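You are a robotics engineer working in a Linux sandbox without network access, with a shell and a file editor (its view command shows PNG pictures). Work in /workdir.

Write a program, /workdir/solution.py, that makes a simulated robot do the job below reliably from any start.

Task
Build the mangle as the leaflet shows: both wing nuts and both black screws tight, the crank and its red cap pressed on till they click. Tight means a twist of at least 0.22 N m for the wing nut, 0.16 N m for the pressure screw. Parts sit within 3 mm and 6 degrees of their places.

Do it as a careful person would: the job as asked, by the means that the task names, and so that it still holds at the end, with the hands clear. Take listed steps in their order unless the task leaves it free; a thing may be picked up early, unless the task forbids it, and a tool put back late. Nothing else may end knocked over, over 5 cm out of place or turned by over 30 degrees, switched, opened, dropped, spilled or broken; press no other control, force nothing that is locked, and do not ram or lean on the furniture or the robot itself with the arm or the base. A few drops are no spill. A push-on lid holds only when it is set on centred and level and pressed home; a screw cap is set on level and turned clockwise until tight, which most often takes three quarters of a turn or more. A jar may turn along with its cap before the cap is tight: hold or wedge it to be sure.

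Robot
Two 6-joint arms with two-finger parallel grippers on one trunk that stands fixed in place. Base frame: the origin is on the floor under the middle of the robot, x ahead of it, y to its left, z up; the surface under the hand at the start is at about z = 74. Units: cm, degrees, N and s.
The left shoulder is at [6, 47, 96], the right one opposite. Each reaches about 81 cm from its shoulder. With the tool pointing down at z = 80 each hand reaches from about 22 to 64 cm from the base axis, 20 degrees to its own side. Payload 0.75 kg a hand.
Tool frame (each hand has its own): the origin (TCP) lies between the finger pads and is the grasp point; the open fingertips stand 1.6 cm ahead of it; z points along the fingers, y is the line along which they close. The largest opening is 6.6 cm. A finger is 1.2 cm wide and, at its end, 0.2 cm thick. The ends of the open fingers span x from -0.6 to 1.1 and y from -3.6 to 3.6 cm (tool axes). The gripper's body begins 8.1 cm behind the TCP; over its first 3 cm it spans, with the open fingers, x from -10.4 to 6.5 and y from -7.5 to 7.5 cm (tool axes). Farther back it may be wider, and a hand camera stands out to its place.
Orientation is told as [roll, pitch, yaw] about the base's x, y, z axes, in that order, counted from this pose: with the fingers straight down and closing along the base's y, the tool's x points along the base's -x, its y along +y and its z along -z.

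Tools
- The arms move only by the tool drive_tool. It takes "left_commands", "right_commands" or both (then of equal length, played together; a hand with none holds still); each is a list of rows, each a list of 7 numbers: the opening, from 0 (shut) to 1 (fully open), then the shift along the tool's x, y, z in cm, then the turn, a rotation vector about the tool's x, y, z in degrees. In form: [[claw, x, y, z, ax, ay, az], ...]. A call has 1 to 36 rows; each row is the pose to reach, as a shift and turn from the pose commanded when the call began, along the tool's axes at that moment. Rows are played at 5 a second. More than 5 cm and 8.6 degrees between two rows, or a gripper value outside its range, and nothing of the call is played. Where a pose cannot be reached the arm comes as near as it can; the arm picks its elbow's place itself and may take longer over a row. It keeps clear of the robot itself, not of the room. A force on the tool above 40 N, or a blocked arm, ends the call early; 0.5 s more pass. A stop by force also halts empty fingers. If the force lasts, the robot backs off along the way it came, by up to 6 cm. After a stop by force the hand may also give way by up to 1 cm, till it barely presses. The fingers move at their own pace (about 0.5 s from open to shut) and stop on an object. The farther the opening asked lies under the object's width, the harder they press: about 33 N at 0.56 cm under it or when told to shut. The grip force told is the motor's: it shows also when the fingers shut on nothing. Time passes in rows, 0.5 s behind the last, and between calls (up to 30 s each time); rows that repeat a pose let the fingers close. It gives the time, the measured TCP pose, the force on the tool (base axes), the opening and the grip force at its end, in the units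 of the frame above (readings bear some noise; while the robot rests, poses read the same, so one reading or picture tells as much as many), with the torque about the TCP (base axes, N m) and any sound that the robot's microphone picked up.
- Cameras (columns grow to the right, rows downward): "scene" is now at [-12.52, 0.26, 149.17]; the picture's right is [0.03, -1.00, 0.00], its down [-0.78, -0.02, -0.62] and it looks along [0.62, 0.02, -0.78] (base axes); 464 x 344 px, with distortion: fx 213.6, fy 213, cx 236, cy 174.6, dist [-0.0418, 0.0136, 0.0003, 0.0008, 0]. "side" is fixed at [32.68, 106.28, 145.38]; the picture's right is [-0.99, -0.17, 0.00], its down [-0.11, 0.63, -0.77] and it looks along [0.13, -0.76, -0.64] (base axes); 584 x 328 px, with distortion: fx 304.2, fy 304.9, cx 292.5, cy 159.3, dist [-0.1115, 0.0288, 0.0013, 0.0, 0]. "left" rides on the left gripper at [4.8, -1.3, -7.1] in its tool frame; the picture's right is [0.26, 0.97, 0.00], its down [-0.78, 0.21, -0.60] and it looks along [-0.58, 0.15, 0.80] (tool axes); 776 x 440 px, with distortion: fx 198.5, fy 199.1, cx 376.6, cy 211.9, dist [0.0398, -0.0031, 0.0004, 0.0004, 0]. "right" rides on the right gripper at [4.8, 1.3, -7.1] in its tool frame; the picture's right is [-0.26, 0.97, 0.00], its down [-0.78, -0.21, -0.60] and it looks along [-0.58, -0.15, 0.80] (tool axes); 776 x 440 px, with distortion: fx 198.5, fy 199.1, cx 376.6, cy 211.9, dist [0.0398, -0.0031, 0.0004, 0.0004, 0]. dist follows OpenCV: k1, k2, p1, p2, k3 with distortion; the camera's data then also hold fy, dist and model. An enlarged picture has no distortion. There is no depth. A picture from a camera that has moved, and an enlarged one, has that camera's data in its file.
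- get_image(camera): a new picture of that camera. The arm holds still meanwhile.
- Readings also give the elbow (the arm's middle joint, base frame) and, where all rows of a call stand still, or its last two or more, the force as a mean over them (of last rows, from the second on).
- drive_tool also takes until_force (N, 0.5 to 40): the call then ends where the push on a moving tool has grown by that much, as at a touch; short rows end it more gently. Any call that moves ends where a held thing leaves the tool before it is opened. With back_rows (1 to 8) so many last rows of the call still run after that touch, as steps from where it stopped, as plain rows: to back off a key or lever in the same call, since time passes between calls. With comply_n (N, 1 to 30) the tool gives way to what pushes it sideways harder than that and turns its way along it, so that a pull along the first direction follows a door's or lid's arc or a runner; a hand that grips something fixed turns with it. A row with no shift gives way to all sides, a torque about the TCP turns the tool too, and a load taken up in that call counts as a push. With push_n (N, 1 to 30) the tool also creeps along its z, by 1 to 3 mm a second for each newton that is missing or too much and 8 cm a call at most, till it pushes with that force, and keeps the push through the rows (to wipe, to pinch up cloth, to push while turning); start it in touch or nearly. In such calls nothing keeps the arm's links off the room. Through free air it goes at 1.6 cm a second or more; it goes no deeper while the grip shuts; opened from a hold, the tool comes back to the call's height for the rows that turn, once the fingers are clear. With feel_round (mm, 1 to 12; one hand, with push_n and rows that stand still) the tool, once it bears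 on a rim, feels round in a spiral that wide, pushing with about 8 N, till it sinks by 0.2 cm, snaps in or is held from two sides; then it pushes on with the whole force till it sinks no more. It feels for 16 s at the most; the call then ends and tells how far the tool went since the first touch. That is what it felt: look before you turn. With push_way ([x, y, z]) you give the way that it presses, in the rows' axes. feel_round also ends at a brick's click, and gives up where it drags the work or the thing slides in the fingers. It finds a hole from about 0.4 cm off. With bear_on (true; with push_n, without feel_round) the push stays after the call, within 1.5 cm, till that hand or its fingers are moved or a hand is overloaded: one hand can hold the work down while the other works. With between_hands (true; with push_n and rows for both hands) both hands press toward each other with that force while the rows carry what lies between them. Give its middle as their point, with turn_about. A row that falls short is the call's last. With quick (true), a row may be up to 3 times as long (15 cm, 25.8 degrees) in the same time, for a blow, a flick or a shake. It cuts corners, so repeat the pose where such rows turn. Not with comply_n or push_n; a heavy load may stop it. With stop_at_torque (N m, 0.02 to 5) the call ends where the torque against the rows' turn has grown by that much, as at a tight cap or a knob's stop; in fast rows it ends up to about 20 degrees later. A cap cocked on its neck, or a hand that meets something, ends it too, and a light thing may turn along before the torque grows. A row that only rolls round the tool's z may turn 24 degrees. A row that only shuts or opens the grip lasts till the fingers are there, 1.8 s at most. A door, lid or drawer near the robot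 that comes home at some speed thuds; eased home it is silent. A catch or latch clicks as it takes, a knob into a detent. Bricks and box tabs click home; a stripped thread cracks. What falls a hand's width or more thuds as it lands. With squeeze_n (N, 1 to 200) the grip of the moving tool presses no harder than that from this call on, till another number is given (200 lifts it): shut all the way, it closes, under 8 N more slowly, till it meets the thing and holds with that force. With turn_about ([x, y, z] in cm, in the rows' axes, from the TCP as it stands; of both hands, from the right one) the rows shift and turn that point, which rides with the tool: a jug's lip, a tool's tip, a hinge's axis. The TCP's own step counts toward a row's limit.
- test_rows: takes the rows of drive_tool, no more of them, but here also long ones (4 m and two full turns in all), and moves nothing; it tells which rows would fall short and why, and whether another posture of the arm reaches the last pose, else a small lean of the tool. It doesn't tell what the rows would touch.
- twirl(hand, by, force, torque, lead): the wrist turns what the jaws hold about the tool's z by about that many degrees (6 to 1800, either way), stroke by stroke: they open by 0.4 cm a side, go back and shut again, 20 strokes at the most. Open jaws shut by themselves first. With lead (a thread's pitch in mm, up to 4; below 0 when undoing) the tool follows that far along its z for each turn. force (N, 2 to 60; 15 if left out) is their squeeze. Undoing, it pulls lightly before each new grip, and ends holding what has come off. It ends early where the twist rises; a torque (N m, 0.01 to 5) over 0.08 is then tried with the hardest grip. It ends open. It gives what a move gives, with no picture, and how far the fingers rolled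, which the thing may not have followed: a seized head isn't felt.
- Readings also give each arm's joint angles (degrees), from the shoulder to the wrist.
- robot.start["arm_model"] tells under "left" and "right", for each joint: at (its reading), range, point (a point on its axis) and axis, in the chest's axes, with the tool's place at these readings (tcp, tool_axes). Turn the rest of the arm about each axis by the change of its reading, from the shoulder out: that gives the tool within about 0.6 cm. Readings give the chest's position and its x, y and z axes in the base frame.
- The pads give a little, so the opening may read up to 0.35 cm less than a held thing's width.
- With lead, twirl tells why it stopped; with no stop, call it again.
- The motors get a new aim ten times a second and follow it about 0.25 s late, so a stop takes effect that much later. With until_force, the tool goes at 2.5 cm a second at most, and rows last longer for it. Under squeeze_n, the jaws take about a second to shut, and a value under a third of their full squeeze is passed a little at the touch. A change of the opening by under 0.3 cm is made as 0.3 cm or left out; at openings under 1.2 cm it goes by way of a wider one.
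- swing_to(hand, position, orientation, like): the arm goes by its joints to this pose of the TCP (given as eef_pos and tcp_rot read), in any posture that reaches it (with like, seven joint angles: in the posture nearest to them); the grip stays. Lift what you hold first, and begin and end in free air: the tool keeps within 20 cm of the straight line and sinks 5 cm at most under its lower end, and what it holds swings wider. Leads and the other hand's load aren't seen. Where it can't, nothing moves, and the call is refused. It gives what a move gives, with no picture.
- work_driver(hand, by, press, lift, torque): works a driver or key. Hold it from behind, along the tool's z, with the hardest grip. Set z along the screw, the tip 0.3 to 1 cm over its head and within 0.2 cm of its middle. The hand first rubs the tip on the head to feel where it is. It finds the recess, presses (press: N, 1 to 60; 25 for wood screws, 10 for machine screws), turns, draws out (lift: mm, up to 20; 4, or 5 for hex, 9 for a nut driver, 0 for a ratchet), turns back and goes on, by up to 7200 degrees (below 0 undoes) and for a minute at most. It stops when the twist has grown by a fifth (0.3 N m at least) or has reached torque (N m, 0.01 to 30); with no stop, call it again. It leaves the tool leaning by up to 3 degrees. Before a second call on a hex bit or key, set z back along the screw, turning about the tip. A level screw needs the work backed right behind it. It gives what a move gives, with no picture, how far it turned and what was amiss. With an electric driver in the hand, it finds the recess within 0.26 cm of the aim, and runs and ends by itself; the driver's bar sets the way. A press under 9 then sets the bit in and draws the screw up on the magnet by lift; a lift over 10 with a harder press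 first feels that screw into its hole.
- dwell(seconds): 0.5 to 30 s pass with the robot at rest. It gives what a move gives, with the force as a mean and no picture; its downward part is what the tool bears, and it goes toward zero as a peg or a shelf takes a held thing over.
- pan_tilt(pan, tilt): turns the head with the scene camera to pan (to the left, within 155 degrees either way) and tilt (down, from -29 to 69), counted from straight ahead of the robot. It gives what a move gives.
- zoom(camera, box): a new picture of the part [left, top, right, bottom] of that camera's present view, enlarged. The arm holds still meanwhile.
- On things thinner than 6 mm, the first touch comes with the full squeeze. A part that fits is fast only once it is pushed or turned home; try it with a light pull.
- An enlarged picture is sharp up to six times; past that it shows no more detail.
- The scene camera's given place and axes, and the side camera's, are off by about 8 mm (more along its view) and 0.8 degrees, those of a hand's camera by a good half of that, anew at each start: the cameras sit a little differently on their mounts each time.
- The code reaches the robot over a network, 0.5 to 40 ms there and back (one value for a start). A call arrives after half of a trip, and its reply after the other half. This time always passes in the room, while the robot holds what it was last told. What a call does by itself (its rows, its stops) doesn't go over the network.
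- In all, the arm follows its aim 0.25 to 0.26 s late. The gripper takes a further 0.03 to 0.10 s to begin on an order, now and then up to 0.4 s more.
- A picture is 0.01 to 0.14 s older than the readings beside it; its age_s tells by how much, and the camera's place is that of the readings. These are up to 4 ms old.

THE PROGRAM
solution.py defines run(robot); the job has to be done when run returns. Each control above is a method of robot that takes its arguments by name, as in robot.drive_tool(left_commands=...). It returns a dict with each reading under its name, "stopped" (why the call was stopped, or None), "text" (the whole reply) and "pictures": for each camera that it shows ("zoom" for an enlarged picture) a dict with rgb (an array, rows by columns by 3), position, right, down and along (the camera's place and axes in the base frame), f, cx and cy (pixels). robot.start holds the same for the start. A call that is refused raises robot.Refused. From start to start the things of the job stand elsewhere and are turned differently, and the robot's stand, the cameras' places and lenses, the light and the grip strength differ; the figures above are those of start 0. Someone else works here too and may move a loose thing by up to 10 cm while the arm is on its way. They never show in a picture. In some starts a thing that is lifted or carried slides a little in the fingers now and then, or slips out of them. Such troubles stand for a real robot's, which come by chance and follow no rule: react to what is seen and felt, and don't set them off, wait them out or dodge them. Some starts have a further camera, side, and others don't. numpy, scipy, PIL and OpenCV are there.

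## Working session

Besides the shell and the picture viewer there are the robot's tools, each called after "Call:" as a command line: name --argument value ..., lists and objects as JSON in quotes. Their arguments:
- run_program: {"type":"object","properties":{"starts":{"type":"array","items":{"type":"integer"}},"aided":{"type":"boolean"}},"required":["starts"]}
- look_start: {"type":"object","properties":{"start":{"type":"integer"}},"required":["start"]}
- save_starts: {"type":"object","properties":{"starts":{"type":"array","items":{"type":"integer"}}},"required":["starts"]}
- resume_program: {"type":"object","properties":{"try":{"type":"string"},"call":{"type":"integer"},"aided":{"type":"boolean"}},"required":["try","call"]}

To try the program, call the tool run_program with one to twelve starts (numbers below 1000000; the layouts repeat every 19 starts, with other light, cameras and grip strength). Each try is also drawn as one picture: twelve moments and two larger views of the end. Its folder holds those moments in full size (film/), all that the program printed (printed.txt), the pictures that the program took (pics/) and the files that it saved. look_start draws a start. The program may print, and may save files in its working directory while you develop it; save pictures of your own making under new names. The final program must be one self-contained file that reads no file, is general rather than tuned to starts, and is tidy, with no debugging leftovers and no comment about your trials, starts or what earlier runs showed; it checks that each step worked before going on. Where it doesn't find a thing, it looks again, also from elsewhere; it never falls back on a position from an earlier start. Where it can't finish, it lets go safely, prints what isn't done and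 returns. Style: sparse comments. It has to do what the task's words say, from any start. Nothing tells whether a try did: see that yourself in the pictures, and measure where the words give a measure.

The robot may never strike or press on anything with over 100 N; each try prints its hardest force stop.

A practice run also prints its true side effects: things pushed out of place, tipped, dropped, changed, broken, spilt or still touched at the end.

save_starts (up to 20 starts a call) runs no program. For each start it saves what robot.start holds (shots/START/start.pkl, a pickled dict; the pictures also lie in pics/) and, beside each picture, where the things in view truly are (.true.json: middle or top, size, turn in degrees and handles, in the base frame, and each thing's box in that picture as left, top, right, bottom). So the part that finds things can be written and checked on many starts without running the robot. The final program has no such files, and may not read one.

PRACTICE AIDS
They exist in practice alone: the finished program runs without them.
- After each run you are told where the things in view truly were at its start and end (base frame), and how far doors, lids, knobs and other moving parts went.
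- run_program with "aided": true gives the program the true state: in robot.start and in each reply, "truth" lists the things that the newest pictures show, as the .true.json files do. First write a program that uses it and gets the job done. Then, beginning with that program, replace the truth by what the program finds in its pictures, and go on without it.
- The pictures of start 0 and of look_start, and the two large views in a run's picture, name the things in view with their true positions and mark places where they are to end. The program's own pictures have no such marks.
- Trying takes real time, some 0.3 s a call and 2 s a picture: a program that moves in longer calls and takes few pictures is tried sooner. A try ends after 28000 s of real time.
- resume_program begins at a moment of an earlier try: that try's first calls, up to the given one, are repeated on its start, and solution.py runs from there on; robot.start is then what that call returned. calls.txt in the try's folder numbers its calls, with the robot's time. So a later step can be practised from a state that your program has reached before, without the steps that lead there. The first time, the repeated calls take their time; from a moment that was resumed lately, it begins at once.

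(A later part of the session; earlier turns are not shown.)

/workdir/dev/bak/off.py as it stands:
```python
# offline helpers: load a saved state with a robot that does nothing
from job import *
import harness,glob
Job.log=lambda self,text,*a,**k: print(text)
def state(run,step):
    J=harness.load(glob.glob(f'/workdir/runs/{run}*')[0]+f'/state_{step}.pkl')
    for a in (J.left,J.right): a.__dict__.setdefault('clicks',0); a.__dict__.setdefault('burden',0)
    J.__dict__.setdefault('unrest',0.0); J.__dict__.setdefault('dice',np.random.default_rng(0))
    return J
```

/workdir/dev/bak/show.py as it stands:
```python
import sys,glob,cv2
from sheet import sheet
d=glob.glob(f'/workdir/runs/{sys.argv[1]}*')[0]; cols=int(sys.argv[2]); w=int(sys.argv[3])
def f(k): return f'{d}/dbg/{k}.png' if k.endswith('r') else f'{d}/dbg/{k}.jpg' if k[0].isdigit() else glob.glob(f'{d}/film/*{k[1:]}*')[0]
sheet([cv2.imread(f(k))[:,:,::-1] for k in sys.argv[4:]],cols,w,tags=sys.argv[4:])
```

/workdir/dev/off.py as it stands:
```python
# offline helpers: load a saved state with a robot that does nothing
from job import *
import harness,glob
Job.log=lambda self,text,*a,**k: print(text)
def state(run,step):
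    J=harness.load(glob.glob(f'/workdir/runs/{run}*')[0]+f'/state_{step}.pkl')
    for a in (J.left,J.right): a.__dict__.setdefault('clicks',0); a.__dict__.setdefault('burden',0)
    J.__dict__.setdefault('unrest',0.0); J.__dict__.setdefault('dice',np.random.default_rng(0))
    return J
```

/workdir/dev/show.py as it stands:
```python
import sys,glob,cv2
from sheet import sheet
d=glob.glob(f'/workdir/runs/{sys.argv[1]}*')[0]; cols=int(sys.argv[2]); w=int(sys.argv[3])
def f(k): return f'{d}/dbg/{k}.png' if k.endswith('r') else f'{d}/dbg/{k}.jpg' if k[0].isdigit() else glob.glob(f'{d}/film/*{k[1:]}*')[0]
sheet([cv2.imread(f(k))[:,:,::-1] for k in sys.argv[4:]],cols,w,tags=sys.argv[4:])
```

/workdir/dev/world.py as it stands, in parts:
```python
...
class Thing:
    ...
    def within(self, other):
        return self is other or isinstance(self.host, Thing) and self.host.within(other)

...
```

View /workdir/pics/c.png

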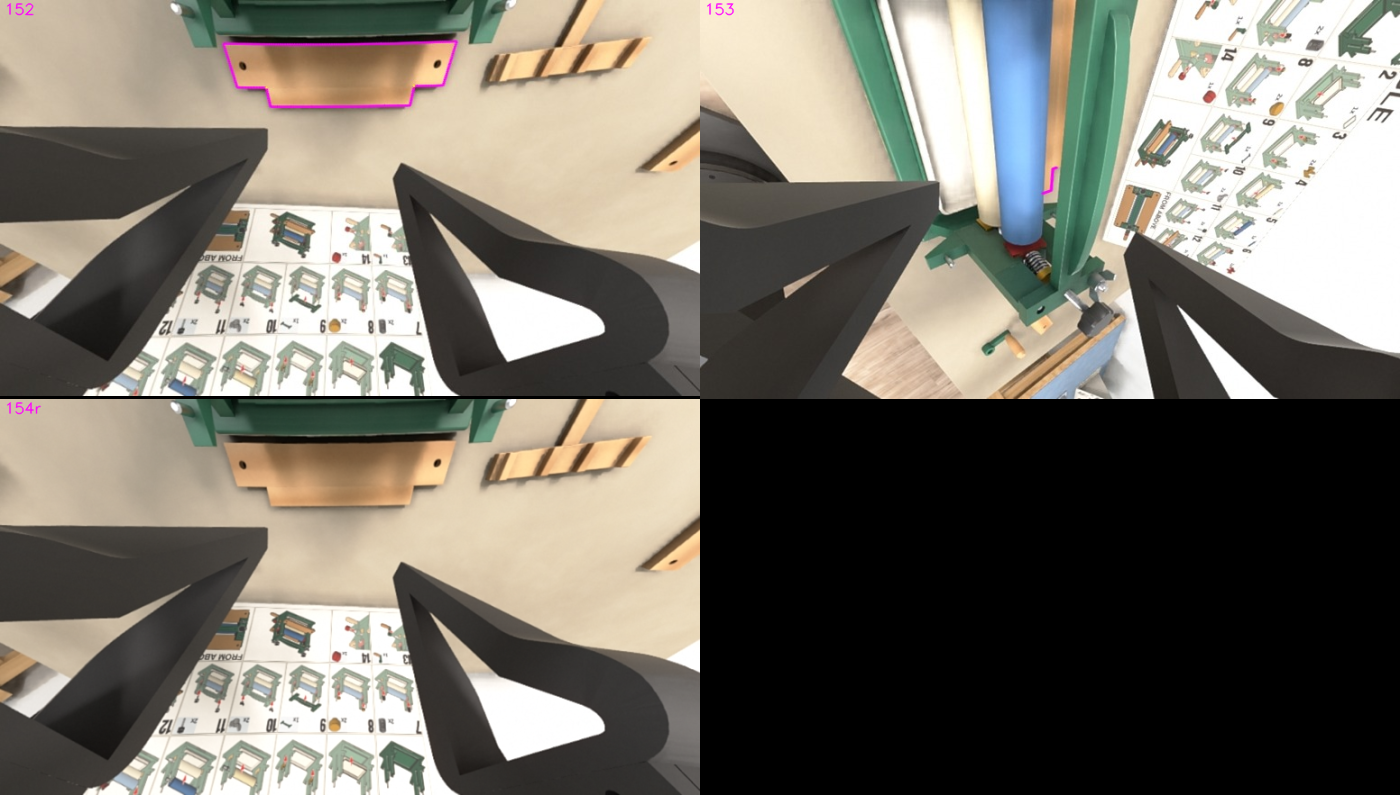

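View /workdir/pics/a.png

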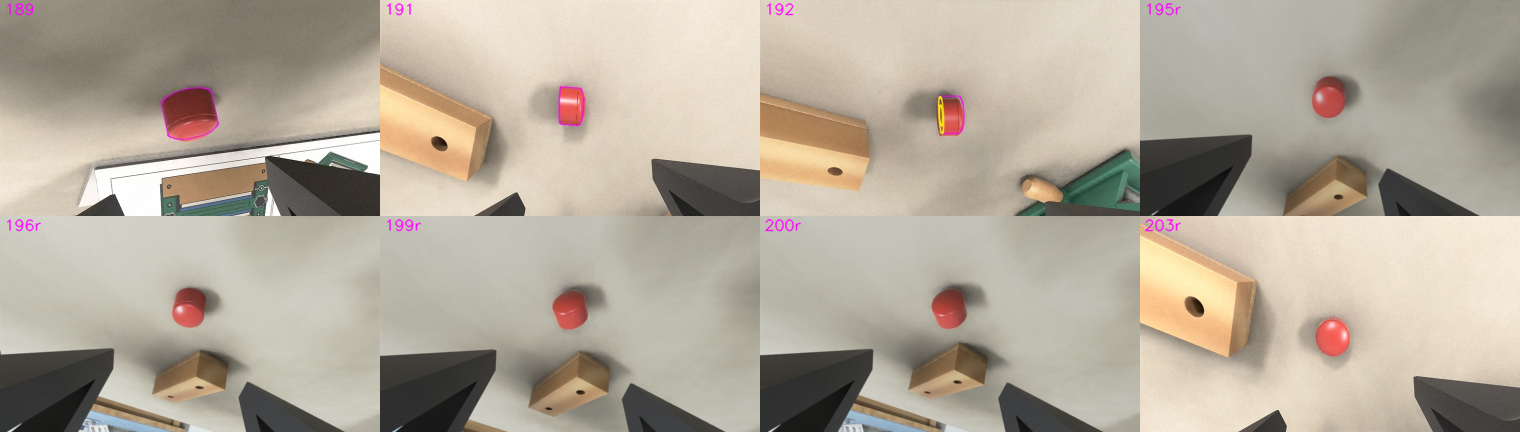

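```bash
cd /workdir/dev; sed -n 28,74p world.py; sed -n '/def screens/,$p' world.py
```

```text
class Mark:
    """A place on the table where a thing has lain still."""

    def __init__(self, T):
        self.T = T


class Thing:
    """A thing lies at a mark, sits at a place in another thing, or is in a hand."""

    def __init__(self, name, T):
        self.name, self.kind = name, KINDS[name]
        self.shape, self.merged = self.kind.shape, []
        self.source = self.grasp = self.width = None
        self.lay(T)

    def lay(self, T):
        self.mark, self.host, self.seat = Mark(T), None, None

    def attach(self, host, seat):
        self.mark, self.host, self.seat = None, host, seat

    @property
    def T(self):
        return self.mark.T if self.host is None else self.host.T @ self.seat

    def within(self, other):
        return self is other or isinstance(self.host, Thing) and self.host.within(other)

    def carried_by(self, arm):
        return self.host is arm is not None or isinstance(self.host, Thing) and self.host.carried_by(arm)


class Head:
    """The scene camera, with the error of its mount."""
    sigmas, fix = np.array([0.8, 0.8, 1.2, 0.8, 0.8, 0.8]), np.eye(4)

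    def __init__(self):
        self.errors, self.doubt = np.zeros(6), np.diag(self.sigmas ** 2)

    def forward(self, told):
        return told @ twist(self.errors)

    def rates(self, told):
        return np.eye(6)

    def screens(self, sight, skip=()):
        """All that may stand between a camera and a thing, in the camera's frame."""
        back = inv(sight.camera)
        return sight.screens + [(t.shape, back @ t.T) for t in self.things if t not in skip]

    def outline_table(self, sight):
        """The table's edges are the first long straight lines outward from its middle."""
        view = sight.view
        edges = np.minimum(tinted_norm(cv2.morphologyEx(view.smooth, cv2.MORPH_GRADIENT, np.ones((5, 5)))), 30)

        def lines(out, distances, along, slope):
            out, side = rot((0, 0, slope)) @ out, rot((0, 0, slope + 90)) @ out
            p = distances[:, None, None] * out + along[:, None] * side + TABLE * EZ
            uv = view.project(apply(inv(sight.camera), p.reshape(-1, 3))).reshape(len(distances), -1, 2)
            return np.percentile(cv2.remap(edges, uv.astype(np.float32), None, cv2.INTER_LINEAR, borderValue=30), 15, axis=1)

        sides = ((-EX, np.arange(-33, -17, 0.2), np.arange(-65, 30.0)), (EY, np.arange(62, 106, 0.2), np.arange(-68, -30.0)),
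                 (-EY, np.arange(25, 60, 0.2), np.arange(30, 68.0)))
        slope = max(np.arange(-4, 4.1, 0.25), key=lambda slope: lines(*sides[0], slope).sum())
        self.top = np.array([(1, 0, -84)] + [(*(rot((0, 0, slope)) @ out)[:2], -distances[found.argmax() if found.any() else -1] - 0.2)
                                            for out, distances, along in sides
                                            for found in [lines(out, distances, along, slope) > 9]])

    def cloud(self, skip=(), arm=None):
        """Points on all things, but for some and for what an arm carries."""
        return np.vstack([apply(t.T, t.kind.cloud) for t in self.things if t not in skip and not t.carried_by(arm)]
                         + [self.backdrop, DECK])

    def inland(self, points):
        """How far points lie inside the table's edge, and outside the stretch that the leaflet hides."""
        points = np.atleast_2d(points)[:, :2]
        inside, outside = ((points @ planes[:, :2].T + planes[:, 2]).max(1) for planes in (self.top, self.hidden))
        return np.minimum(-inside, outside)

    def outline_leaflet(self, sight):
        """What stands pale and unknown behind the frame is the leaflet."""
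        plan = Plan(sight.view, sight.camera, (52, 22), np.array([40, 82]), TABLE, 2, self.screens(sight))
        pale = (plan.like('table') < 0.5) & (plan.like('cream') + plan.like('white') > 0.7)
        points = np.argwhere(cv2.morphologyEx(pale.astype(np.uint8), cv2.MORPH_OPEN, np.ones((3, 3))))[:, ::-1]
        points = points / plan.scale + plan.corner
        local = apply(inv(self.frame.T), np.c_[points, np.zeros(len(points))])
        points = points[(local[:, 1] > 9) & (np.abs(points[:, 1] - self.frame.T[1, 3] * points[:, 0] / self.frame.T[0, 3]) < 32)]
        if len(points) > 100:
            hull = ConvexHull(points)
            self.hidden = hull.equations - (0, 0, 1.0)
            columns = np.round(points[:, 1] / 1.5)
            self.backdrop = np.array([(points[columns == c, 0].min() + 0.5, 1.5 * c, TABLE + z)
                                      for c in np.unique(columns) for z in np.arange(0, 32, 1.5)])

    def leeway(self, sight, X, shift_sigma, yaw_sigma):
        """What is known beforehand of a thing that lies on the table at X in the camera's frame."""
        A = carry(inv(sight.lens @ X))
        J = sight.rig.rates(sight.q)
        up = carry(pose(R=(sight.camera @ X)[:3, :3].T))
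        loose = up @ np.diag([shift_sigma, shift_sigma, 0.06, 0.2, 0.2, yaw_sigma]) ** 2 @ up.T
        return np.linalg.inv(A @ (J @ sight.rig.doubt @ J.T + SLOP) @ A.T + loose)

    def polish(self, sight, kind, T, others, spread_cm=0.6):
        """Fits the edges of a thing that lies near T."""
        X = inv(sight.camera) @ T
        prior = self.leeway(sight, X, spread_cm, 6 if kind.period or abs(T[2, 2]) < 0.99 else 0.5)
        reach = int(np.clip(spread_cm * sight.view.f[0] / apply(X, kind.shape.middle)[2], 4, 24))
        return refine(sight.view, kind.shape, X, prior, others, (reach, max(3, reach // 2), 3))

    def track(self, sight, thing, prior, radius):
        """Fits a thing that is thought to be within radius (cm) of where it is believed to be."""
        X, view, others = inv(sight.camera) @ thing.T, sight.view, self.screens(sight, [thing, *thing.merged])
        pixels = radius * view.f[0] / max(np.linalg.norm(apply(X, thing.shape.middle)), 5)
        starts = [X] + ([T for _, T in slide(view, thing.shape, X, pixels, others, 3)] if pixels > 7 else [])
        reach = int(np.clip(pixels / 2, 6, 20))
        fits = [refine(view, thing.shape, T, prior, others, (reach, reach // 2 + 1, 3), X) for T in starts]
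        return max(fits, key=lambda f: f.score * min(f.count, 0.7 * fits[0].count + 1))

    def find(self, sight, kind, middle, half, skip=(), yaws=None, rest=None):
        """The likeliest thing of a kind in a stretch of table: its score and its fit."""
        others, rest = self.screens(sight, skip), kind.rests[0] if rest is None else rest
        shape, half = kind.shape, np.broadcast_to(half, 2).astype(float)
        period = kind.period if abs(rest[2, 2]) > 0.99 else 360
        step = 0 if not period else 30 if kind.size < 2.5 else 15 if kind.size < 6 else 8
        angles = [0] if not period else np.arange(0, period, step) if yaws is None else yaws
        centre = apply(rest, shape.middle)
        plan = Plan(sight.view, sight.camera, middle, half + 1.5 * kind.size + 3, centre[2], 8 if kind.size < 6 else 3, others)
        mass = cv2.GaussianBlur(plan.like(kind.colour) * plan.known, (0, 0), min(0.4 * kind.size, 2) * plan.scale)
        cells, found = np.ceil(half / 7).astype(int), []
        for cell in np.ndindex(*cells):
            at, reach = middle[:2] + half * ((2 * np.array(cell) + 1) / cells - 1), (half / cells).max()
            a, b = (np.maximum((at + k * reach - plan.corner) * plan.scale, 0).astype(int) for k in (-1, 1))
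            if mass[a[1]:b[1] + 1, a[0]:b[0] + 1].max() > 0.1:
                poses = [flat(*at, 0, yaw) @ shift(-centre[0], -centre[1], 0) @ rest for yaw in angles]
                tries = sorted((plan.match(shape, T, reach) for T in poses), key=lambda m: -m[0])
                found += [m for m in tries[:3] if self.inland(m[1][:3, 3])[0] > 0]
        best = (0.0, None)
        for _, T in sorted(found, key=lambda m: -m[0])[:5]:
            poses = [pose(T[:3, 3], rot((0, 0, a * step)) @ T[:3, :3]) for a in ((-0.33, 0, 0.33) if step else (0,))]
            fill, T = max((plan.match(shape, P, 0.3 * kind.size + 0.5) for P in poses), key=lambda m: m[0])
            fit = self.polish(sight, kind, T, others, 0.3 + 0.03 * kind.size)
            fit.fill, fit.rest = fill, rest
            score = math.sqrt(max(fill, 0) * fit.score)
            if score > best[0]:
                best = (score, fit)
        return best

    def touches(self, thing, T):
        return cKDTree(self.cloud(self.parts_of(thing))).query(apply(T, thing.kind.cloud))[0].min() < 0.9

    def search(self, sights, thing, middle, half):
        """Looks for a thing however it lies, on the table or on another, and takes the best match as its place; gives the score."""
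        kind, own, found = thing.kind, self.parts_of(thing), []
        for sight, lift, rest in product(sights, (0, 1.7), kind.rests):
            score, fit = self.find(sight, kind, middle, half, own, rest=shift(0, 0, lift) @ rest)
            T = grounded(sight.camera @ fit.T, sight.camera[:3, 3], fit.rest) if fit else None
            if score > 0.27 and (not lift or thing.name != 'frame' and self.touches(thing, T)):
                tries = [self.find(other, kind, apply(T, kind.shape.middle), 0.4, own, [0], pose(T[2, 3] * EZ, T[:3, :3]))
                         for other in sights if other is not sight] + [(score, fit)]
                value = sum(max(f.fill, 0) * f.score ** 2 * f.count for _, f in tries if f)
                found.append((value * (1 + 0.05 * (rest[2, 2] > 0.99) - 0.03 * lift), max(s for s, _ in tries), T))
        _, score, T = max(found, key=lambda f: f[0], default=(0, 0.0, thing.T))
        self.values = sorted(((round(v), round(float(T[2, 2]), 2), round(float(T[2, 3]) - 74, 1)) for v, _, T in found), reverse=True)[:5]  #DBG
        thing.lay(T @ turn(0, 0, 180) if thing.name == 'frame' and T[0, 1] < 0 else T)
        return score

    def find_perch(self, sight, thing):
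        """Fits a thing that may lean on others in all its freedom."""
        kind, others = thing.kind, self.screens(sight, self.parts_of(thing))
        X, middle = inv(sight.camera) @ thing.T, shift(*kind.shape.middle)
        a, b = np.minimum(120 / (kind.high - kind.low)[1::-1], 20)
        fits = [refine(sight.view, kind.shape, X @ middle @ turn(*tilt, 0) @ inv(middle), spread(0.8, 0.8, 0.8, a, b, 5), others, (20, 10, 5, 3))
                for tilt in ((0, 0), (a, 0), (-a, 0), (0, b), (0, -b))]
        fit = max(fits, key=lambda f: f.score)
        if fit.score > self.polish(sight, kind, thing.T, others).score + 0.08:
            thing.lay(sight.camera @ fit.T)

    def note(self, sight, thing, fit):
        """Records a sighting of a thing on the table, and betters the calibration with all sightings."""
        X = sight.lens @ fit.T
        A = carry(inv(X))
        ray = np.r_[inv(fit.T)[:3, 3], 0, 0, 0] * (0.002 + 0.015 / thing.kind.size)
        cover = np.linalg.inv(fit.info / 6 + np.eye(6) * 1e-3) + A @ SLOP @ A.T + np.outer(ray, ray)
        self.sightings.append((sight.rig, sight.q, X, A, np.linalg.inv(cover), thing.mark))

    def sighted(self, mark):
        return any(s[5] is mark for s in self.sightings)

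    def calibrate(self, rounds=2):
        rigs, marks = ({id(s[k]): s[k] for s in self.sightings} for k in (0, 5))
        sizes = [len(r.sigmas) for r in rigs.values()] + [3] * len(marks)
        where = {key: np.arange(a, a + n) for key, a, n in zip([*rigs, *marks], np.cumsum([0] + sizes), sizes)}
        for _ in range(rounds):
            H, g = np.eye(sum(sizes)) * 1e-3, np.zeros(sum(sizes))
            for key, rig in rigs.items():
                H[where[key], where[key]] += 1 / rig.sigmas ** 2
                g[where[key]] -= rig.errors / rig.sigmas ** 2
            for rig, q, X, A, W, mark in self.sightings:
                r = untwist(inv(mark.T) @ rig.forward(q) @ X)
                across = carry(pose(R=mark.T[:3, :3].T))[:, [0, 1, 5]]
                J, i = np.c_[A @ rig.rates(q), -across], np.r_[where[id(rig)], where[id(mark)]]
                JW = J.T @ W / math.sqrt(1 + r @ W @ r / 16)
                H[np.ix_(i, i)] += JW @ J
                g[i] -= JW @ r
            doubt = np.linalg.inv(H)
            x = doubt @ g
            for key, rig in rigs.items():
                rig.errors, rig.doubt = rig.errors + x[where[key]], doubt[np.ix_(where[key], where[key])]
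            for key, mark in marks.items():
                dx, dy, yaw = x[where[key]]
                mark.T = pose(mark.T[:3, 3] + (dx, dy, 0), rot((0, 0, yaw)) @ mark.T[:3, :3])

    def take_stock(self, sight, groups=LARGE + SMALL, middle=np.array([48.0, 22.0]), half=(26, 72)):
        """Finds the things that are not yet known."""
        for group in groups:
            while True:
                names = [n for n in group if len(self.all(n)) < KINDS[n].count]
                tries = [(*self.find(sight, KINDS[n], middle, half), n) for n in names if n != 'drive roller']
                for blue in self.all('blue roller') if names == ['drive roller'] else []:
                    yaws = yaw_of(blue.T) + np.array([0, 180])
                    tries = [(*self.find(sight, KINDS[names[0]], apply(blue.T, (0, k * 7.5, 0)), 2, yaws=yaws), names[0])
                             for k in (1, -1)]
                score, fit, name = max(tries, key=lambda t: t[0], default=(0, None, None))
                if score < 0.3:
                    break
                self.add(sight, name, fit)

    def add(self, sight, name, fit):
        T = grounded(sight.camera @ fit.T, sight.camera[:3, 3], fit.rest)
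        if name == 'frame' and T[0, 1] < 0:
            T, fit.T, fit.info = T @ turn(0, 0, 180), fit.T @ turn(0, 0, 180), carry(turn(0, 0, 180)) @ fit.info @ carry(turn(0, 0, 180))
        thing = Thing(name, T)
        self.things.append(thing)
        self.note(sight, thing, fit)
        if name == 'block':
            for k in (1, -1):
                self.things.append(Thing('screw', T))
                self.things[-1].attach(thing, shift(k * SCREW_X, 0, SCREW_REST))
        if name == 'drive roller' and self.all('blue roller'):
            self.things.append(Thing('rack', levelled(pose((T + self.all('blue roller')[0].T)[:3, 3] / 2, T[:3, :3]), shift(0, 0, TABLE))))
        return thing
```

```bash
cd /workdir/dev; sed -n '/^FLOOR/,$p' shapes.py | head -230; grep -m1 "survey" ../runs/074_start40/log.txt | cut -c1-200; python - <<'E'
from off import *
J=state('074_start40','put_crank')
for t in J.world.things:
    if not t.within(J.world.frame): print(t.name,t.T[:3,3])
E
```

```text
FLOOR, SLOT_FOOT, BRACKET_TOP, BRACKET_PIN_Y, BAR = 1.6, 4.6, 7.2, 6.8, 1.15


def frame_shape(topped=False):
    half = [slab(9.8, 11.2, [(0.82, SLOT_FOOT), (4.6, SLOT_FOOT), (4.6, 12.6), (1.5, 12.6), (0.82, 11.83)]),
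            box(9.8, 11.2, 1.5, 4.6, 12.6, POST_TOP - 0.1),
            slab(9.8, 11.2, [(4.6, SLOT_FOOT), (8.6, 6.63), (8.6, BRACKET_TOP), (4.6, BRACKET_TOP)]),
            lathe([(BRACKET_TOP, 0.3), (8.6, 0.3), (8.75, 0.16)], WALL_X, BRACKET_PIN_Y, 12)]
    wall = mirrored(half, 1) + [slab(9.8, 11.2, [(-6.35, FLOOR), (6.35, FLOOR), (4.6, SLOT_FOOT), (-4.6, SLOT_FOOT)]),
                                box(8.62, 8.92, -5.16, 5.16, FLOOR, 2.15)]
    solids = mirrored(wall, 0) + mirrored([box(-8.92, 8.92, 5.16, 5.46, FLOOR, 2.15)], 1)
    solids.append(np.vstack([box(-12.17, 12.17, -7.41, 7.41, 0.48, 1.48), box(-12.05, 12.05, -7.3, 7.3, 0.36, FLOOR)]))
    for k in (1, -1):
        solids.append(lathe([(POST_TOP - 0.1, 0.38), (19.48, 0.38), (19.63, 0.24)], k * WALL_X, k * STUD_Y, 12))
        solids.append(lathe([(POST_TOP - 0.1, 0.37), (17.5, 0.37), (17.65, 0.23)], k * WALL_X, -k * STUD_Y, 12))
    more, holes = ([s + (0, 0, POST_TOP) for s in part] if topped else [] for part in bar_parts())
    return Shape(solids + more, holes, step=0.25, only=lambda p: p[:, 2] > 0.9,
                 colours=['green'] * (len(solids) - 4) + ['steel'] * 4 + ['green'] * len(more))


def cheeks():
    """A bearing: two notched flanges and the web between them."""
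    r, zc = 0.66, 1.82
    arc = [(r * math.cos(a), zc - r * math.sin(a)) for a in np.radians([0, 30, 60, 90])]
    half = [slab(0.79, 1.18, [(0.98, 2.2), (1.9, 2.2), (1.9, 0), (r, 0), (r, 1.86)])]
    half += [slab(0.79, 1.18, [a, b, (b[0], 0), (a[0], 0)]) for a, b in zip(arc, arc[1:])]
    return mirrored(mirrored(half, 1), 0) + [box(-0.79, 0.79, -0.745, 0.745, 0.01, 1.08)]


def lying(profile, n=24):
    return lathe(profile, n=n)[:, [2, 0, 1]]


def roller_shape(colour, end):
    body = lying([(-8.5, 1.9), (-8.4, 2.0), (8.4, 2.0), (8.5, 1.9)])
    steel = [lying([(-12.4, 0.48), (-12.28, 0.6), (end - 0.12, 0.6), (end, 0.48)], 16)]
    if end > 13:
        steel += [lying([(a, r), (b, r)], 16) for a, b, r in ((-9.0, -8.5, 1.0), (8.5, 9.0, 1.0), (11.85, 12.45, 0.9))]
    return Shape([body] + steel, step=0.15, colours=[colour] + ['steel'] * len(steel))


def pan_shape():
    def rim(x, y, r, z):
        return np.array([(sx * (x - r) + r * math.cos(a), sy * (y - r) + r * math.sin(a), z)
                         for k, (sx, sy) in enumerate(((1, 1), (-1, 1), (-1, -1), (1, -1)))
                         for a in (k + np.arange(4) / 3) * np.pi / 2])
    return Shape([np.vstack([rim(8.45, 4.95, 0.45, 0), rim(8.48, 4.98, 0.45, 1.98)])], [rim(8.23, 4.73, 0.25, 1.981)],
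                 step=0.2, colours='white')


def bar_parts():
    rib = np.array([(k * x, y, z) for k in (1, -1) for y in (0.5, -0.5)
                    for x, z in ((7.8, BAR), (7.8, 1.6), (5.5, 2.22), (2.5, 2.5), (0.1, 2.58))])
    holes = [ring(k * WALL_X, j * STUD_Y, BAR + 0.001, 0.44, 12) for k in (1, -1) for j in (-1, 0, 1)]
    return mirrored([box(9.2, 11.8, -4.6, 4.6, 0, BAR)], 0) + [box(-9.2, 9.2, -1.3, 1.3, 0, BAR), rib], holes


def board_shape():
    tongue = slab(-8.52, 8.52, [(1.97, 0), (3.98, 0), (3.98, 0.58), (2.9, 0.97), (1.97, 0.97)])
    return Shape([box(-11.8, 11.8, -1.79, 1.98, 0, 0.97), tongue],
                 [ring(k * WALL_X, 0, 0.971, 0.37, 12) for k in (1, -1)], step=0.15, colours='wood')


def nut_shape():
    wing = np.array([(x, y, z) for y in (-0.17, 0.17)
                     for x, z in ((0.7, 0.23), (1.61, 0.79), (1.7, 1.95), (1.22, 1.95), (0.61, 1.17))])
    return Shape([lathe([(0, 0.81), (1.17, 0.81)])] + mirrored([wing], 0), [ring(0, 0, 1.171, 0.44)],
                 step=0.08, colours='steel')


KNOB_Z, KNOB_TOP = 4.9, 6.02


def screw_shape():
    lobe = np.array([(k * (x - d), j * y, z) for z, d in ((KNOB_Z, 0), (KNOB_TOP - 0.12, 0), (KNOB_TOP, 0.12))
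                     for x, y in ((1.58, 0.12), (1.45, 0.36), (1.12, 0.65)) for k in (1, -1) for j in (1, -1)])
    return Shape([apply(turn(0, 0, 60 * k), lobe) for k in range(3)] + [lathe([(0, 0.26), (0.12, 0.38), (KNOB_Z, 0.38)], n=12)],
                 step=0.1, colours=['black'] * 3 + ['steel'])


HUB = 1.6


def crank_shape():
    grip = lathe([(0.95, 0.68), (3.0, 1.03), (6.25, 1.03), (6.8, 0.6)], 4.76, 0, 24)
    return Shape([lathe([(0, 1.2), (HUB, 1.2)], n=24), box(0, 5.3, -0.78, 0.78, 0, 0.95), grip],
                 [ring(0, 0, HUB + 0.001, 0.64)], step=0.1, colours=['green', 'green', 'wood'])


def resting_poses(shape, centre, period):
    """The ways in which a thing comes to rest on the table, other than upright."""
    planes, found = ConvexHull(shape.vertices).equations, []
    heights = -planes @ np.r_[centre, 1]
    for plane, height in sorted(zip(planes, heights), key=lambda p: p[1]):
        n = plane[:3]
        azimuth = wrap(math.degrees(math.atan2(n[1], n[0])) - 10, period) + 10 if period and abs(n[2]) < 0.999 else 0
        R = rot((0, angle(n, -EZ), 0)) @ rot((0, 0, -azimuth))
        stable = (planes @ np.r_[centre + height * n, 1]).max() < 1e-6 and height < heights.min() + 1.2
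        alike = np.ptp(np.sort(shape.vertices @ R[2]) - np.sort(shape.vertices[:, 2])) < 0.03
        if stable and not alike and all(angle(R[2], T[2, :3]) > 17 for T in [np.eye(4)] + found):
            found.append(pose((0, 0, TABLE - plane[3]), R))
    return found


class Kind:
    """A sort of thing: its shape, the colour to look for, the turn after which it repeats, its heights at rest."""

    def __init__(self, shape, colour, period, count=1, heights=(0.0,), tumbles=True):
        self.shape, self.colour, self.period, self.count = shape, colour, period, count
        self.low, self.high = shape.vertices.min(0), shape.vertices.max(0)
        self.size = np.linalg.norm((self.high - self.low)[:2]) / 2
        self.boxes = [(s.min(0), s.max(0)) for s in (shape.solids if self.size > 5 else [shape.vertices])]
        grid = np.stack(np.meshgrid(*[np.linspace(a + 0.05, b - 0.05, math.ceil((b - a) / 1.1) + 1)
                                      for a, b in zip(self.low, self.high)]), -1).reshape(-1, 3)
        points = np.vstack([shape.vertices, shape.points, grid[shape.contains(grid)]])
        self.cloud = points[np.unique(np.round(points / 0.6), axis=0, return_index=True)[1]]
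        self.rests = [shift(0, 0, TABLE + height) for height in heights]
        if tumbles:
            hulls = [ConvexHull(solid) for solid in shape.solids]
            centre = np.average([h.points[h.vertices].mean(0) for h in hulls], 0, [h.volume for h in hulls])
            self.rests += resting_poses(shape, centre, period)
        self.on_table = [n for n, T in enumerate(self.rests) if apply(T, shape.vertices)[:, 2].min() < TABLE + 0.1]


SCREW_X, SCREW_REST = 3.05, 0.6
KINDS = {
    'frame': Kind(frame_shape(), 'green', 180, tumbles=False),
    'top bar': Kind(Shape(*bar_parts(), step=0.15, colours='green'), 'green', 180, tumbles=False),
    'blue roller': Kind(roller_shape('blue', 12.4), 'blue', 180, 1, (2.8, 2.0), False),
    'drive roller': Kind(roller_shape('cream', 15.3), 'cream', 360, 1, (2.8, 2.0), False),
    'rack': Kind(Shape(mirrored([box(4.6, 6.4, -6.3, 6.3, 0, 1.8)], 0) + [box(-4.6, 4.6, -0.6, 0.6, 0, 0.7)],
                       colours='wood'), 'wood', 180, tumbles=False),
    'board': Kind(board_shape(), 'wood', 360, 2),
    'pan': Kind(pan_shape(), 'white', 180, tumbles=False),
    'block': Kind(Shape([box(-5, 5, -2, 2, 0, 3)], step=0.15, colours='wood'), 'wood', 180, tumbles=False),
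    'screw': Kind(screw_shape(), 'black', 60, 2, (SCREW_REST,)),
    'crank': Kind(crank_shape(), 'green', 360),
    'red bearing': Kind(Shape([s * (1, 1, -1) + (0, 0, 2.2) for s in cheeks()]
                              + [lathe([(2.19, 0.6), (3.2, 0.6), (3.4, 0.4)])], step=0.1, colours='red'), 'red', 180, 2),
    'cap': Kind(Shape([lathe([(0, 1.07), (1.25, 1.07), (1.36, 0.9), (1.45, 0.5)], n=24)],
                      [ring(0, 0, -0.001, r)[::-1] for r in (0.62, 1.07)], step=0.08, colours='red', creases=False), 'red', 0),
    'brass bearing': Kind(Shape(cheeks(), step=0.1, colours='brass'), 'brass', 180, 2),
    'button': Kind(Shape([lathe([(0.72, 1.1), (1.4, 1.1), (1.5, 1.0)], n=24), lathe([(0, 0.42), (0.2, 0.62), (0.72, 0.62)])],
                         [ring(0, 0, 1.501, 1.03)] + [ring(0, 0, z, r)[::-1] for z, r in ((-0.001, 0.42), (0.719, 0.64), (0.719, 1.1))],
                         step=0.08, colours='brass', creases=False), 'brass', 0, 2),
    'spring': Kind(Shape([lathe([(0, 0.85), (0.12, 0.97), (2.7, 0.97), (2.82, 0.85)], n=24)], step=0.08, colours='steel',
                         creases=False), 'steel', 0, 2),
    'wing nut': Kind(nut_shape(), 'steel', 180, 2),
}
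TOPPED_FRAME = frame_shape(True)
[16 14s] survey <1>
rack [51.3  42.98 74.  ]
block [ 46.  -17.5  74. ]
cap [59.06  2.26 74.  ]
```

```bash
cd /workdir/dev; cat rests.py; sed -n '/^def refine/,/^def slide/p' vis.py; grep -l "search cap" ../runs/*/log.txt; grep -h "search cap\|search button" ../runs/0[67][0-3]*/log.txt | grep "<" | cut -c1-170 | awk 'NR%2==1' | head -30
```

```text
# rests.py RUN ids... : the score of every rest for the thing in a logged picture
from off import *
import sys
np.set_printoptions(precision=2,suppress=True,linewidth=200)
class Rig:
    fix=np.eye(4); doubt=np.diag([.1,.1,.1,.3,.3,.3])**2
    def forward(s,q): return q
    def rates(s,q): return np.eye(6)
def sight_of(run,n):
    d=glob.glob(f'/workdir/runs/{run}*')[0]; D=harness.load(f'{d}/dbg/{n}.pkl')
    rgb=cv2.imread(f'{d}/dbg/{n}r.png')[:,:,::-1]; v=D['view']
    view=View(dict(rgb=rgb,f=v['f'][0],fy=v['f'][1],cx=v['c'][0]+.5,cy=v['c'][1]+.5,dist=v['dist'],position=v['told'][:3,3],right=v['told'][:3,0],down=v['told'][:3,1],along=v['told'][:3,2]))
    view.tint,view.level=v['tint'],v['level']
    s=Sight(view,Rig(),D['camera'],np.eye(4),D['items'][0][2])
    return s,D
def table(run,n):
    s,D=sight_of(run,n); name=D['names'][0]; kind=KINDS[name]
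    W=World(); W.top=np.array([(1,0,-200.)]); T=D['camera']@D['items'][0][1]; out=[]
    for rest in kind.rests:
        score,fit=W.find(s,kind,apply(T,kind.shape.middle),1.5,rest=rest)
        out.append((rest[2,:3],score,fit))
    return name,out,D
if __name__=='__main__':
  for n in sys.argv[2:]:
    name,out,D=table(sys.argv[1],n); print(n,D['text'][:60])
    for up,score,fit in out:
        if fit: print('   ',up,f'{score:.2f} fill {fit.fill:.2f} edges {fit.score:.2f} n {fit.count} value {fit.fill*(fit.score-.2)*fit.count*(1+.1*(up[2]>.99)):.1f}')
def refine(view, shape, T, prior, others=(), reaches=(10, 4), anchor=None):
    """Fits a shape's pose to the edges in a picture; prior is the information on steps away from anchor."""
    anchor = T if anchor is None else anchor
    fit = Fit(T)
    for reach in reaches:
        i, uv, normal, rim = view.outline(shape, T, others)
        if len(i) < 12:
            return Fit(T)
        offset, weight = peaks(view.profiles(uv, normal, reach + 2))
        weight = weight * view.suits(uv, normal, offset, shape.colour[i], rim)
        trust = np.where(rim, 1.0, 0.6) * min(1.0, 60 / len(i))
        points = shape.points[i]
        rough = 0.025 * view.f[0] / apply(T, points)[:, 2]
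        for sigma in np.geomspace(reach / 2, max(0.8, reach / 7), 7):
            now = ((view.project(apply(T, points)) - uv) * normal).sum(1)
            target, firm = pull(offset, weight, now, sigma)
            J = pixel_rates(view, T, points, normal)
            w = firm * trust / (max(0.5, 0.5 * sigma) ** 2 + rough ** 2)
            H = J.T @ (J * w[:, None])
            T = T @ twist(np.linalg.solve(H + prior, J.T @ (w * (target - now)) - prior @ untwist(inv(anchor) @ T)))
        now = ((view.project(apply(T, points)) - uv) * normal).sum(1)
        close = (weight * np.exp(-0.5 * ((offset - now[:, None]) / np.hypot(1.3, 0.8 * rough)[:, None]) ** 2)).max(1)
        fit = Fit(T, float(close @ trust / trust.sum()), len(i), H)
    return fit


def slide(view, shape, T, radius, others=(), keep=1):
../runs/070_start1/log.txt
../runs/071_start1/log.txt
../runs/074_start40/log.txt
[49 106s] search button 0.70 [ 34.02 -14.96  75.5 ] [-0.  0. -1.] <9>
[239 360s] search cap 0.81 [50.38 -1.7  75.45] [-0.  0. -1.] <33>
[567 756s] search cap 0.83 [42.1  -2.14 75.45] [-0. -0. -1.] <70>
[138 241s] search button 0.50 [ 31.45 -17.94  75.5 ] [ 0. -0. -1.] <23>
[50 92s] search button 0.81 [ 29.08 -16.58  74.  ] [ 0. -0.  1.] [(204, 1.0, 0.0), (204, 1.0, 0.0), (187, -1.0, 1.5), (183, -1.0, 1.5), (113, 0.68, 0.3)] <11>
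[223 356s] search button 0.79 [35.32 -6.77 74.31] [-0.73  0.    0.68] [(147, 0.68, 0.3), (147, 0.68, 0.3), (54, 1.0, 0.0), (54, 1.0, 0.0), (53, -1.0, 1.5)] <33>
[243 386s] search button 0.78 [32.53 33.12 74.  ] [-0.  0.  1.] [(172, 1.0, 0.0), (170, 1.0, 0.0), (136, -1.0, 1.5), (136, -1.0, 1.5), (131, -0.0, 1.1)] <37>
[264 404s] search button 0.64 [33.31 -8.37 74.31] [-0.73  0.    0.68] [(87, 0.68, 0.3), (83, 0.68, 0.3), (31, 0.68, 2.0), (22, -1.0, 1.5), (22, -1.0, 1.5)] <42>
[284 431s] search button 0.81 [29.69 19.88 74.  ] [0. 0. 1.] [(208, 1.0, 0.0), (207, 1.0, 0.0), (143, 0.68, 0.3), (135, -1.0, 1.5), (135, -1.0, 1.5)] <46>
```

```bash
cd /workdir/dev; python rests.py 074_start40 191 192 195 196 199 200 203 204 207 208; python rests.py 070_start1 33 70;  python show.py 074_start40 4 380 195 196 199 200 203 204 207r 208r; cp /workdir/pics/a.png /workdir/pics/c.png; python show.py 070_start1 4 380 33r 70r
```

```text
191 search cap 0.82 [39.75 -9.06 75.07] [-1.  0. -0.] [(163, -0.
    [0. 0. 1.] 0.54 fill 0.76 edges 0.38 n 96 value 14.7
    [-0.  0. -1.] 0.50 fill 0.75 edges 0.34 n 240 value 24.7
    [-1.  0. -0.] 0.77 fill 0.85 edges 0.70 n 108 value 46.3
192 search cap 0.82 [39.75 -9.06 75.07] [-1.  0. -0.] [(163, -0.
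    [0. 0. 1.] 0.55 fill 0.79 edges 0.39 n 128 value 20.9
    [-0.  0. -1.] 0.53 fill 0.78 edges 0.36 n 272 value 33.0
    [-1.  0. -0.] 0.82 fill 0.92 edges 0.73 n 242 value 116.6
195 search cap 0.83 [38.51 -9.18 75.45] [ 0. -0. -1.] [(287, -1.
    [0. 0. 1.] 0.91 fill 0.90 edges 0.92 n 128 value 91.7
    [-0.  0. -1.] 0.83 fill 0.90 edges 0.77 n 272 value 138.3
    [-1.  0. -0.] 0.63 fill 0.86 edges 0.47 n 127 value 29.0
196 search cap 0.83 [38.51 -9.18 75.45] [ 0. -0. -1.] [(287, -1.
    [0. 0. 1.] 0.93 fill 0.92 edges 0.95 n 128 value 96.9
    [-0.  0. -1.] 0.84 fill 0.90 edges 0.78 n 272 value 141.2
    [-1.  0. -0.] 0.65 fill 0.87 edges 0.49 n 124 value 31.2
199 search cap 0.92 [ 39.82 -10.1   75.07] [-1. -0. -0.] [(200, 
    [0. 0. 1.] 0.66 fill 0.90 edges 0.48 n 128 value 35.7
    [-0.  0. -1.] 0.59 fill 0.89 edges 0.39 n 272 value 45.4
    [-1.  0. -0.] 0.81 fill 0.92 edges 0.72 n 272 value 130.3
200 search cap 0.92 [ 39.82 -10.1   75.07] [-1. -0. -0.] [(200, 
    [0. 0. 1.] 0.61 fill 0.90 edges 0.42 n 128 value 27.3
    [-0.  0. -1.] 0.55 fill 0.89 edges 0.34 n 272 value 34.6
    [-1.  0. -0.] 0.92 fill 0.94 edges 0.91 n 128 value 85.4
203 search cap 0.85 [43.34 -7.3  75.45] [-0. -0. -1.] [(267, -1.
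    [0. 0. 1.] 0.85 fill 0.88 edges 0.82 n 96 value 57.6
    [-0.  0. -1.] 0.80 fill 0.87 edges 0.74 n 240 value 112.8
    [-1.  0. -0.] 0.52 fill 0.82 edges 0.33 n 108 value 11.7
204 search cap 0.85 [43.34 -7.3  75.45] [-0. -0. -1.] [(267, -1.
    [0. 0. 1.] 0.94 fill 0.92 edges 0.95 n 128 value 97.7
    [-0.  0. -1.] 0.85 fill 0.92 edges 0.79 n 272 value 147.2
    [-1.  0. -0.] 0.66 fill 0.90 edges 0.48 n 126 value 31.8
207 search cap 0.82 [ 38.61 -10.8   75.07] [-1.  0. -0.] [(258, 
    [0. 0. 1.] 0.65 fill 0.90 edges 0.46 n 128 value 33.3
    [-0.  0. -1.] 0.57 fill 0.88 edges 0.37 n 272 value 41.1
    [-1.  0. -0.] 0.81 fill 0.93 edges 0.71 n 272 value 128.2
208 search cap 0.82 [ 38.61 -10.8   75.07] [-1.  0. -0.] [(258, 
    [0. 0. 1.] 0.62 fill 0.91 edges 0.42 n 128 value 28.0
    [-0.  0. -1.] 0.56 fill 0.90 edges 0.34 n 272 value 34.8
    [-1.  0. -0.] 0.93 fill 0.93 edges 0.92 n 128 value 86.1
33 search cap 0.81 [50.38 -1.7  75.45] [-0.  0. -1.]
    [0. 0. 1.] 0.88 fill 0.90 edges 0.85 n 128 value 83.0
    [-0.  0. -1.] 0.81 fill 0.89 edges 0.74 n 272 value 130.3
    [-1.  0. -0.] 0.51 fill 0.87 edges 0.30 n 125 value 10.6
70 search cap 0.83 [42.1  -2.14 75.45] [-0. -0. -1.]
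    [0. 0. 1.] 0.93 fill 0.92 edges 0.94 n 128 value 95.8
    [-0.  0. -1.] 0.84 fill 0.91 edges 0.76 n 272 value 140.2
    [-1.  0. -0.] 0.62 fill 0.89 edges 0.43 n 126 value 25.5
```

View /workdir/pics/c.png

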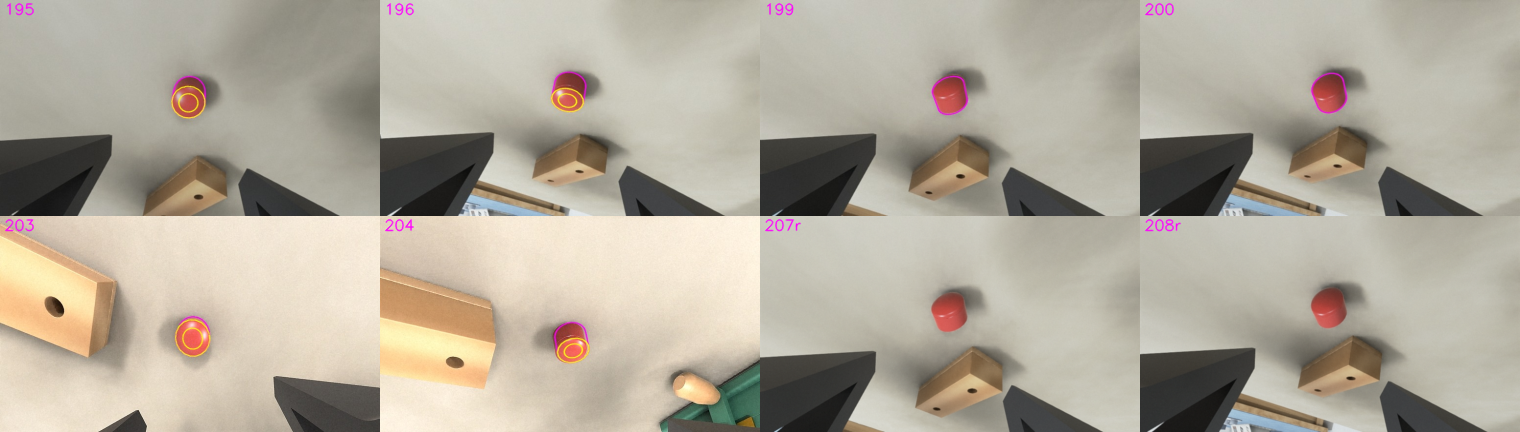

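View /workdir/pics/a.png

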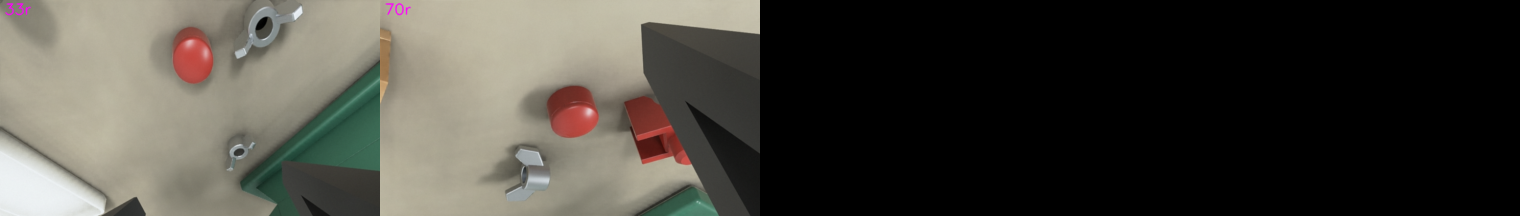

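```bash
cd /workdir/dev; python rests.py 074_start40 211 212 215 216 219 220; python show.py 074_start40 4 380 192r 211r 212r 215r 216r 219r 220r; sed -n '/^class Fit/,/^def /p' vis.py | head -12; sed -n '/def outline/,/def profiles/p' vis.py
```

```text
211 search cap 0.89 [39.35 -6.91 75.45] [-0.  0. -1.] [(333, -1.
    [0. 0. 1.] 0.88 fill 0.95 edges 0.81 n 96 value 60.8
    [-0.  0. -1.] 0.90 fill 0.93 edges 0.87 n 240 value 149.9
    [-1.  0. -0.] 0.57 fill 0.87 edges 0.37 n 118 value 17.6
212 search cap 0.89 [39.35 -6.91 75.45] [-0.  0. -1.] [(333, -1.
    [0. 0. 1.] 0.95 fill 0.95 edges 0.95 n 128 value 100.2
    [-0.  0. -1.] 0.90 fill 0.97 edges 0.84 n 272 value 168.9
    [-1.  0. -0.] 0.77 fill 0.91 edges 0.65 n 272 value 111.2
215 search cap 0.94 [39.75 -8.1  75.07] [-1.  0. -0.] [(208, -0.
    [0. 0. 1.] 0.64 fill 0.87 edges 0.47 n 128 value 32.9
    [-0.  0. -1.] 0.62 fill 0.87 edges 0.43 n 272 value 55.8
    [-1.  0. -0.] 0.93 fill 0.93 edges 0.93 n 127 value 86.4
216 search cap 0.94 [39.75 -8.1  75.07] [-1.  0. -0.] [(208, -0.
    [0. 0. 1.] 0.68 fill 0.90 edges 0.51 n 128 value 39.8
    [-0.  0. -1.] 0.61 fill 0.90 edges 0.41 n 272 value 51.6
    [-1.  0. -0.] 0.94 fill 0.94 edges 0.94 n 128 value 89.5
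219 search cap 0.88 [40.24 -7.17 75.45] [-0. -0. -1.] [(327, -1.
    [0. 0. 1.] 0.87 fill 0.93 edges 0.81 n 96 value 59.9
    [-0.  0. -1.] 0.90 fill 0.94 edges 0.86 n 240 value 150.2
    [-1.  0. -0.] 0.59 fill 0.88 edges 0.39 n 117 value 19.8
220 search cap 0.88 [40.24 -7.17 75.45] [-0. -0. -1.] [(327, -1.
    [0. 0. 1.] 0.96 fill 0.97 edges 0.95 n 128 value 102.2
    [-0.  0. -1.] 0.90 fill 0.96 edges 0.84 n 272 value 166.1
    [-1.  0. -0.] 0.86 fill 0.91 edges 0.81 n 128 value 71.2
class Fit:
    def __init__(self, T, score=0.0, count=0, info=None):
        self.T, self.score, self.count = T, score, count
        self.info = np.zeros((6, 6)) if info is None else info


def refine(view, shape, T, prior, others=(), reaches=(10, 4), anchor=None):
    def outline(self, shape, T, others=(), limit=900):
        """The edge points of a shape that can be seen: indices, pixels and normals in the picture."""
        eye = inv(T)[:3, 3]
        to_eye = eye - shape.points
        f1, f2 = (to_eye * shape.n1).sum(1) > 0, (to_eye * shape.n2).sum(1) > 0
        i = np.flatnonzero((f1 != f2) | shape.sharp & f1)
        p = apply(T, shape.points[i])
        i = i[self.inside(self.project(p)) & (p[:, 2] > 1)]
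        if len(i) > 2 * limit:
            i = i[np.linspace(0, len(i) - 1, 2 * limit).astype(int)]
        i = i[~shape.hides(shape.points[i], eye)]
        for other, P in others:
            back = inv(P)
            i = i[~other.hides(apply(back @ T, shape.points[i]), back[:3, 3], -0.03)]
        p = apply(T, shape.points[i])
        uv = self.project(p)
        d = self.project(p + 0.01 * shape.along[i] @ T[:3, :3].T) - uv
        size = np.linalg.norm(d, axis=1)
        normal = np.c_[-d[:, 1], d[:, 0]] / np.maximum(size, 1e-9)[:, None]
        out = self.project(p + 0.01 * (shape.n1[i] + shape.n2[i]) @ T[:3, :3].T) - uv
        normal *= np.where((out * normal).sum(1) < 0, -1, 1)[:, None]
        ok = size > 0.0025 * self.f[0] / p[:, 2]
        return i[ok], uv[ok], normal[ok], (f1 != f2)[i[ok]] & ~shape.inner[i[ok]]

    def profiles(self, uv, normal, reach):
```

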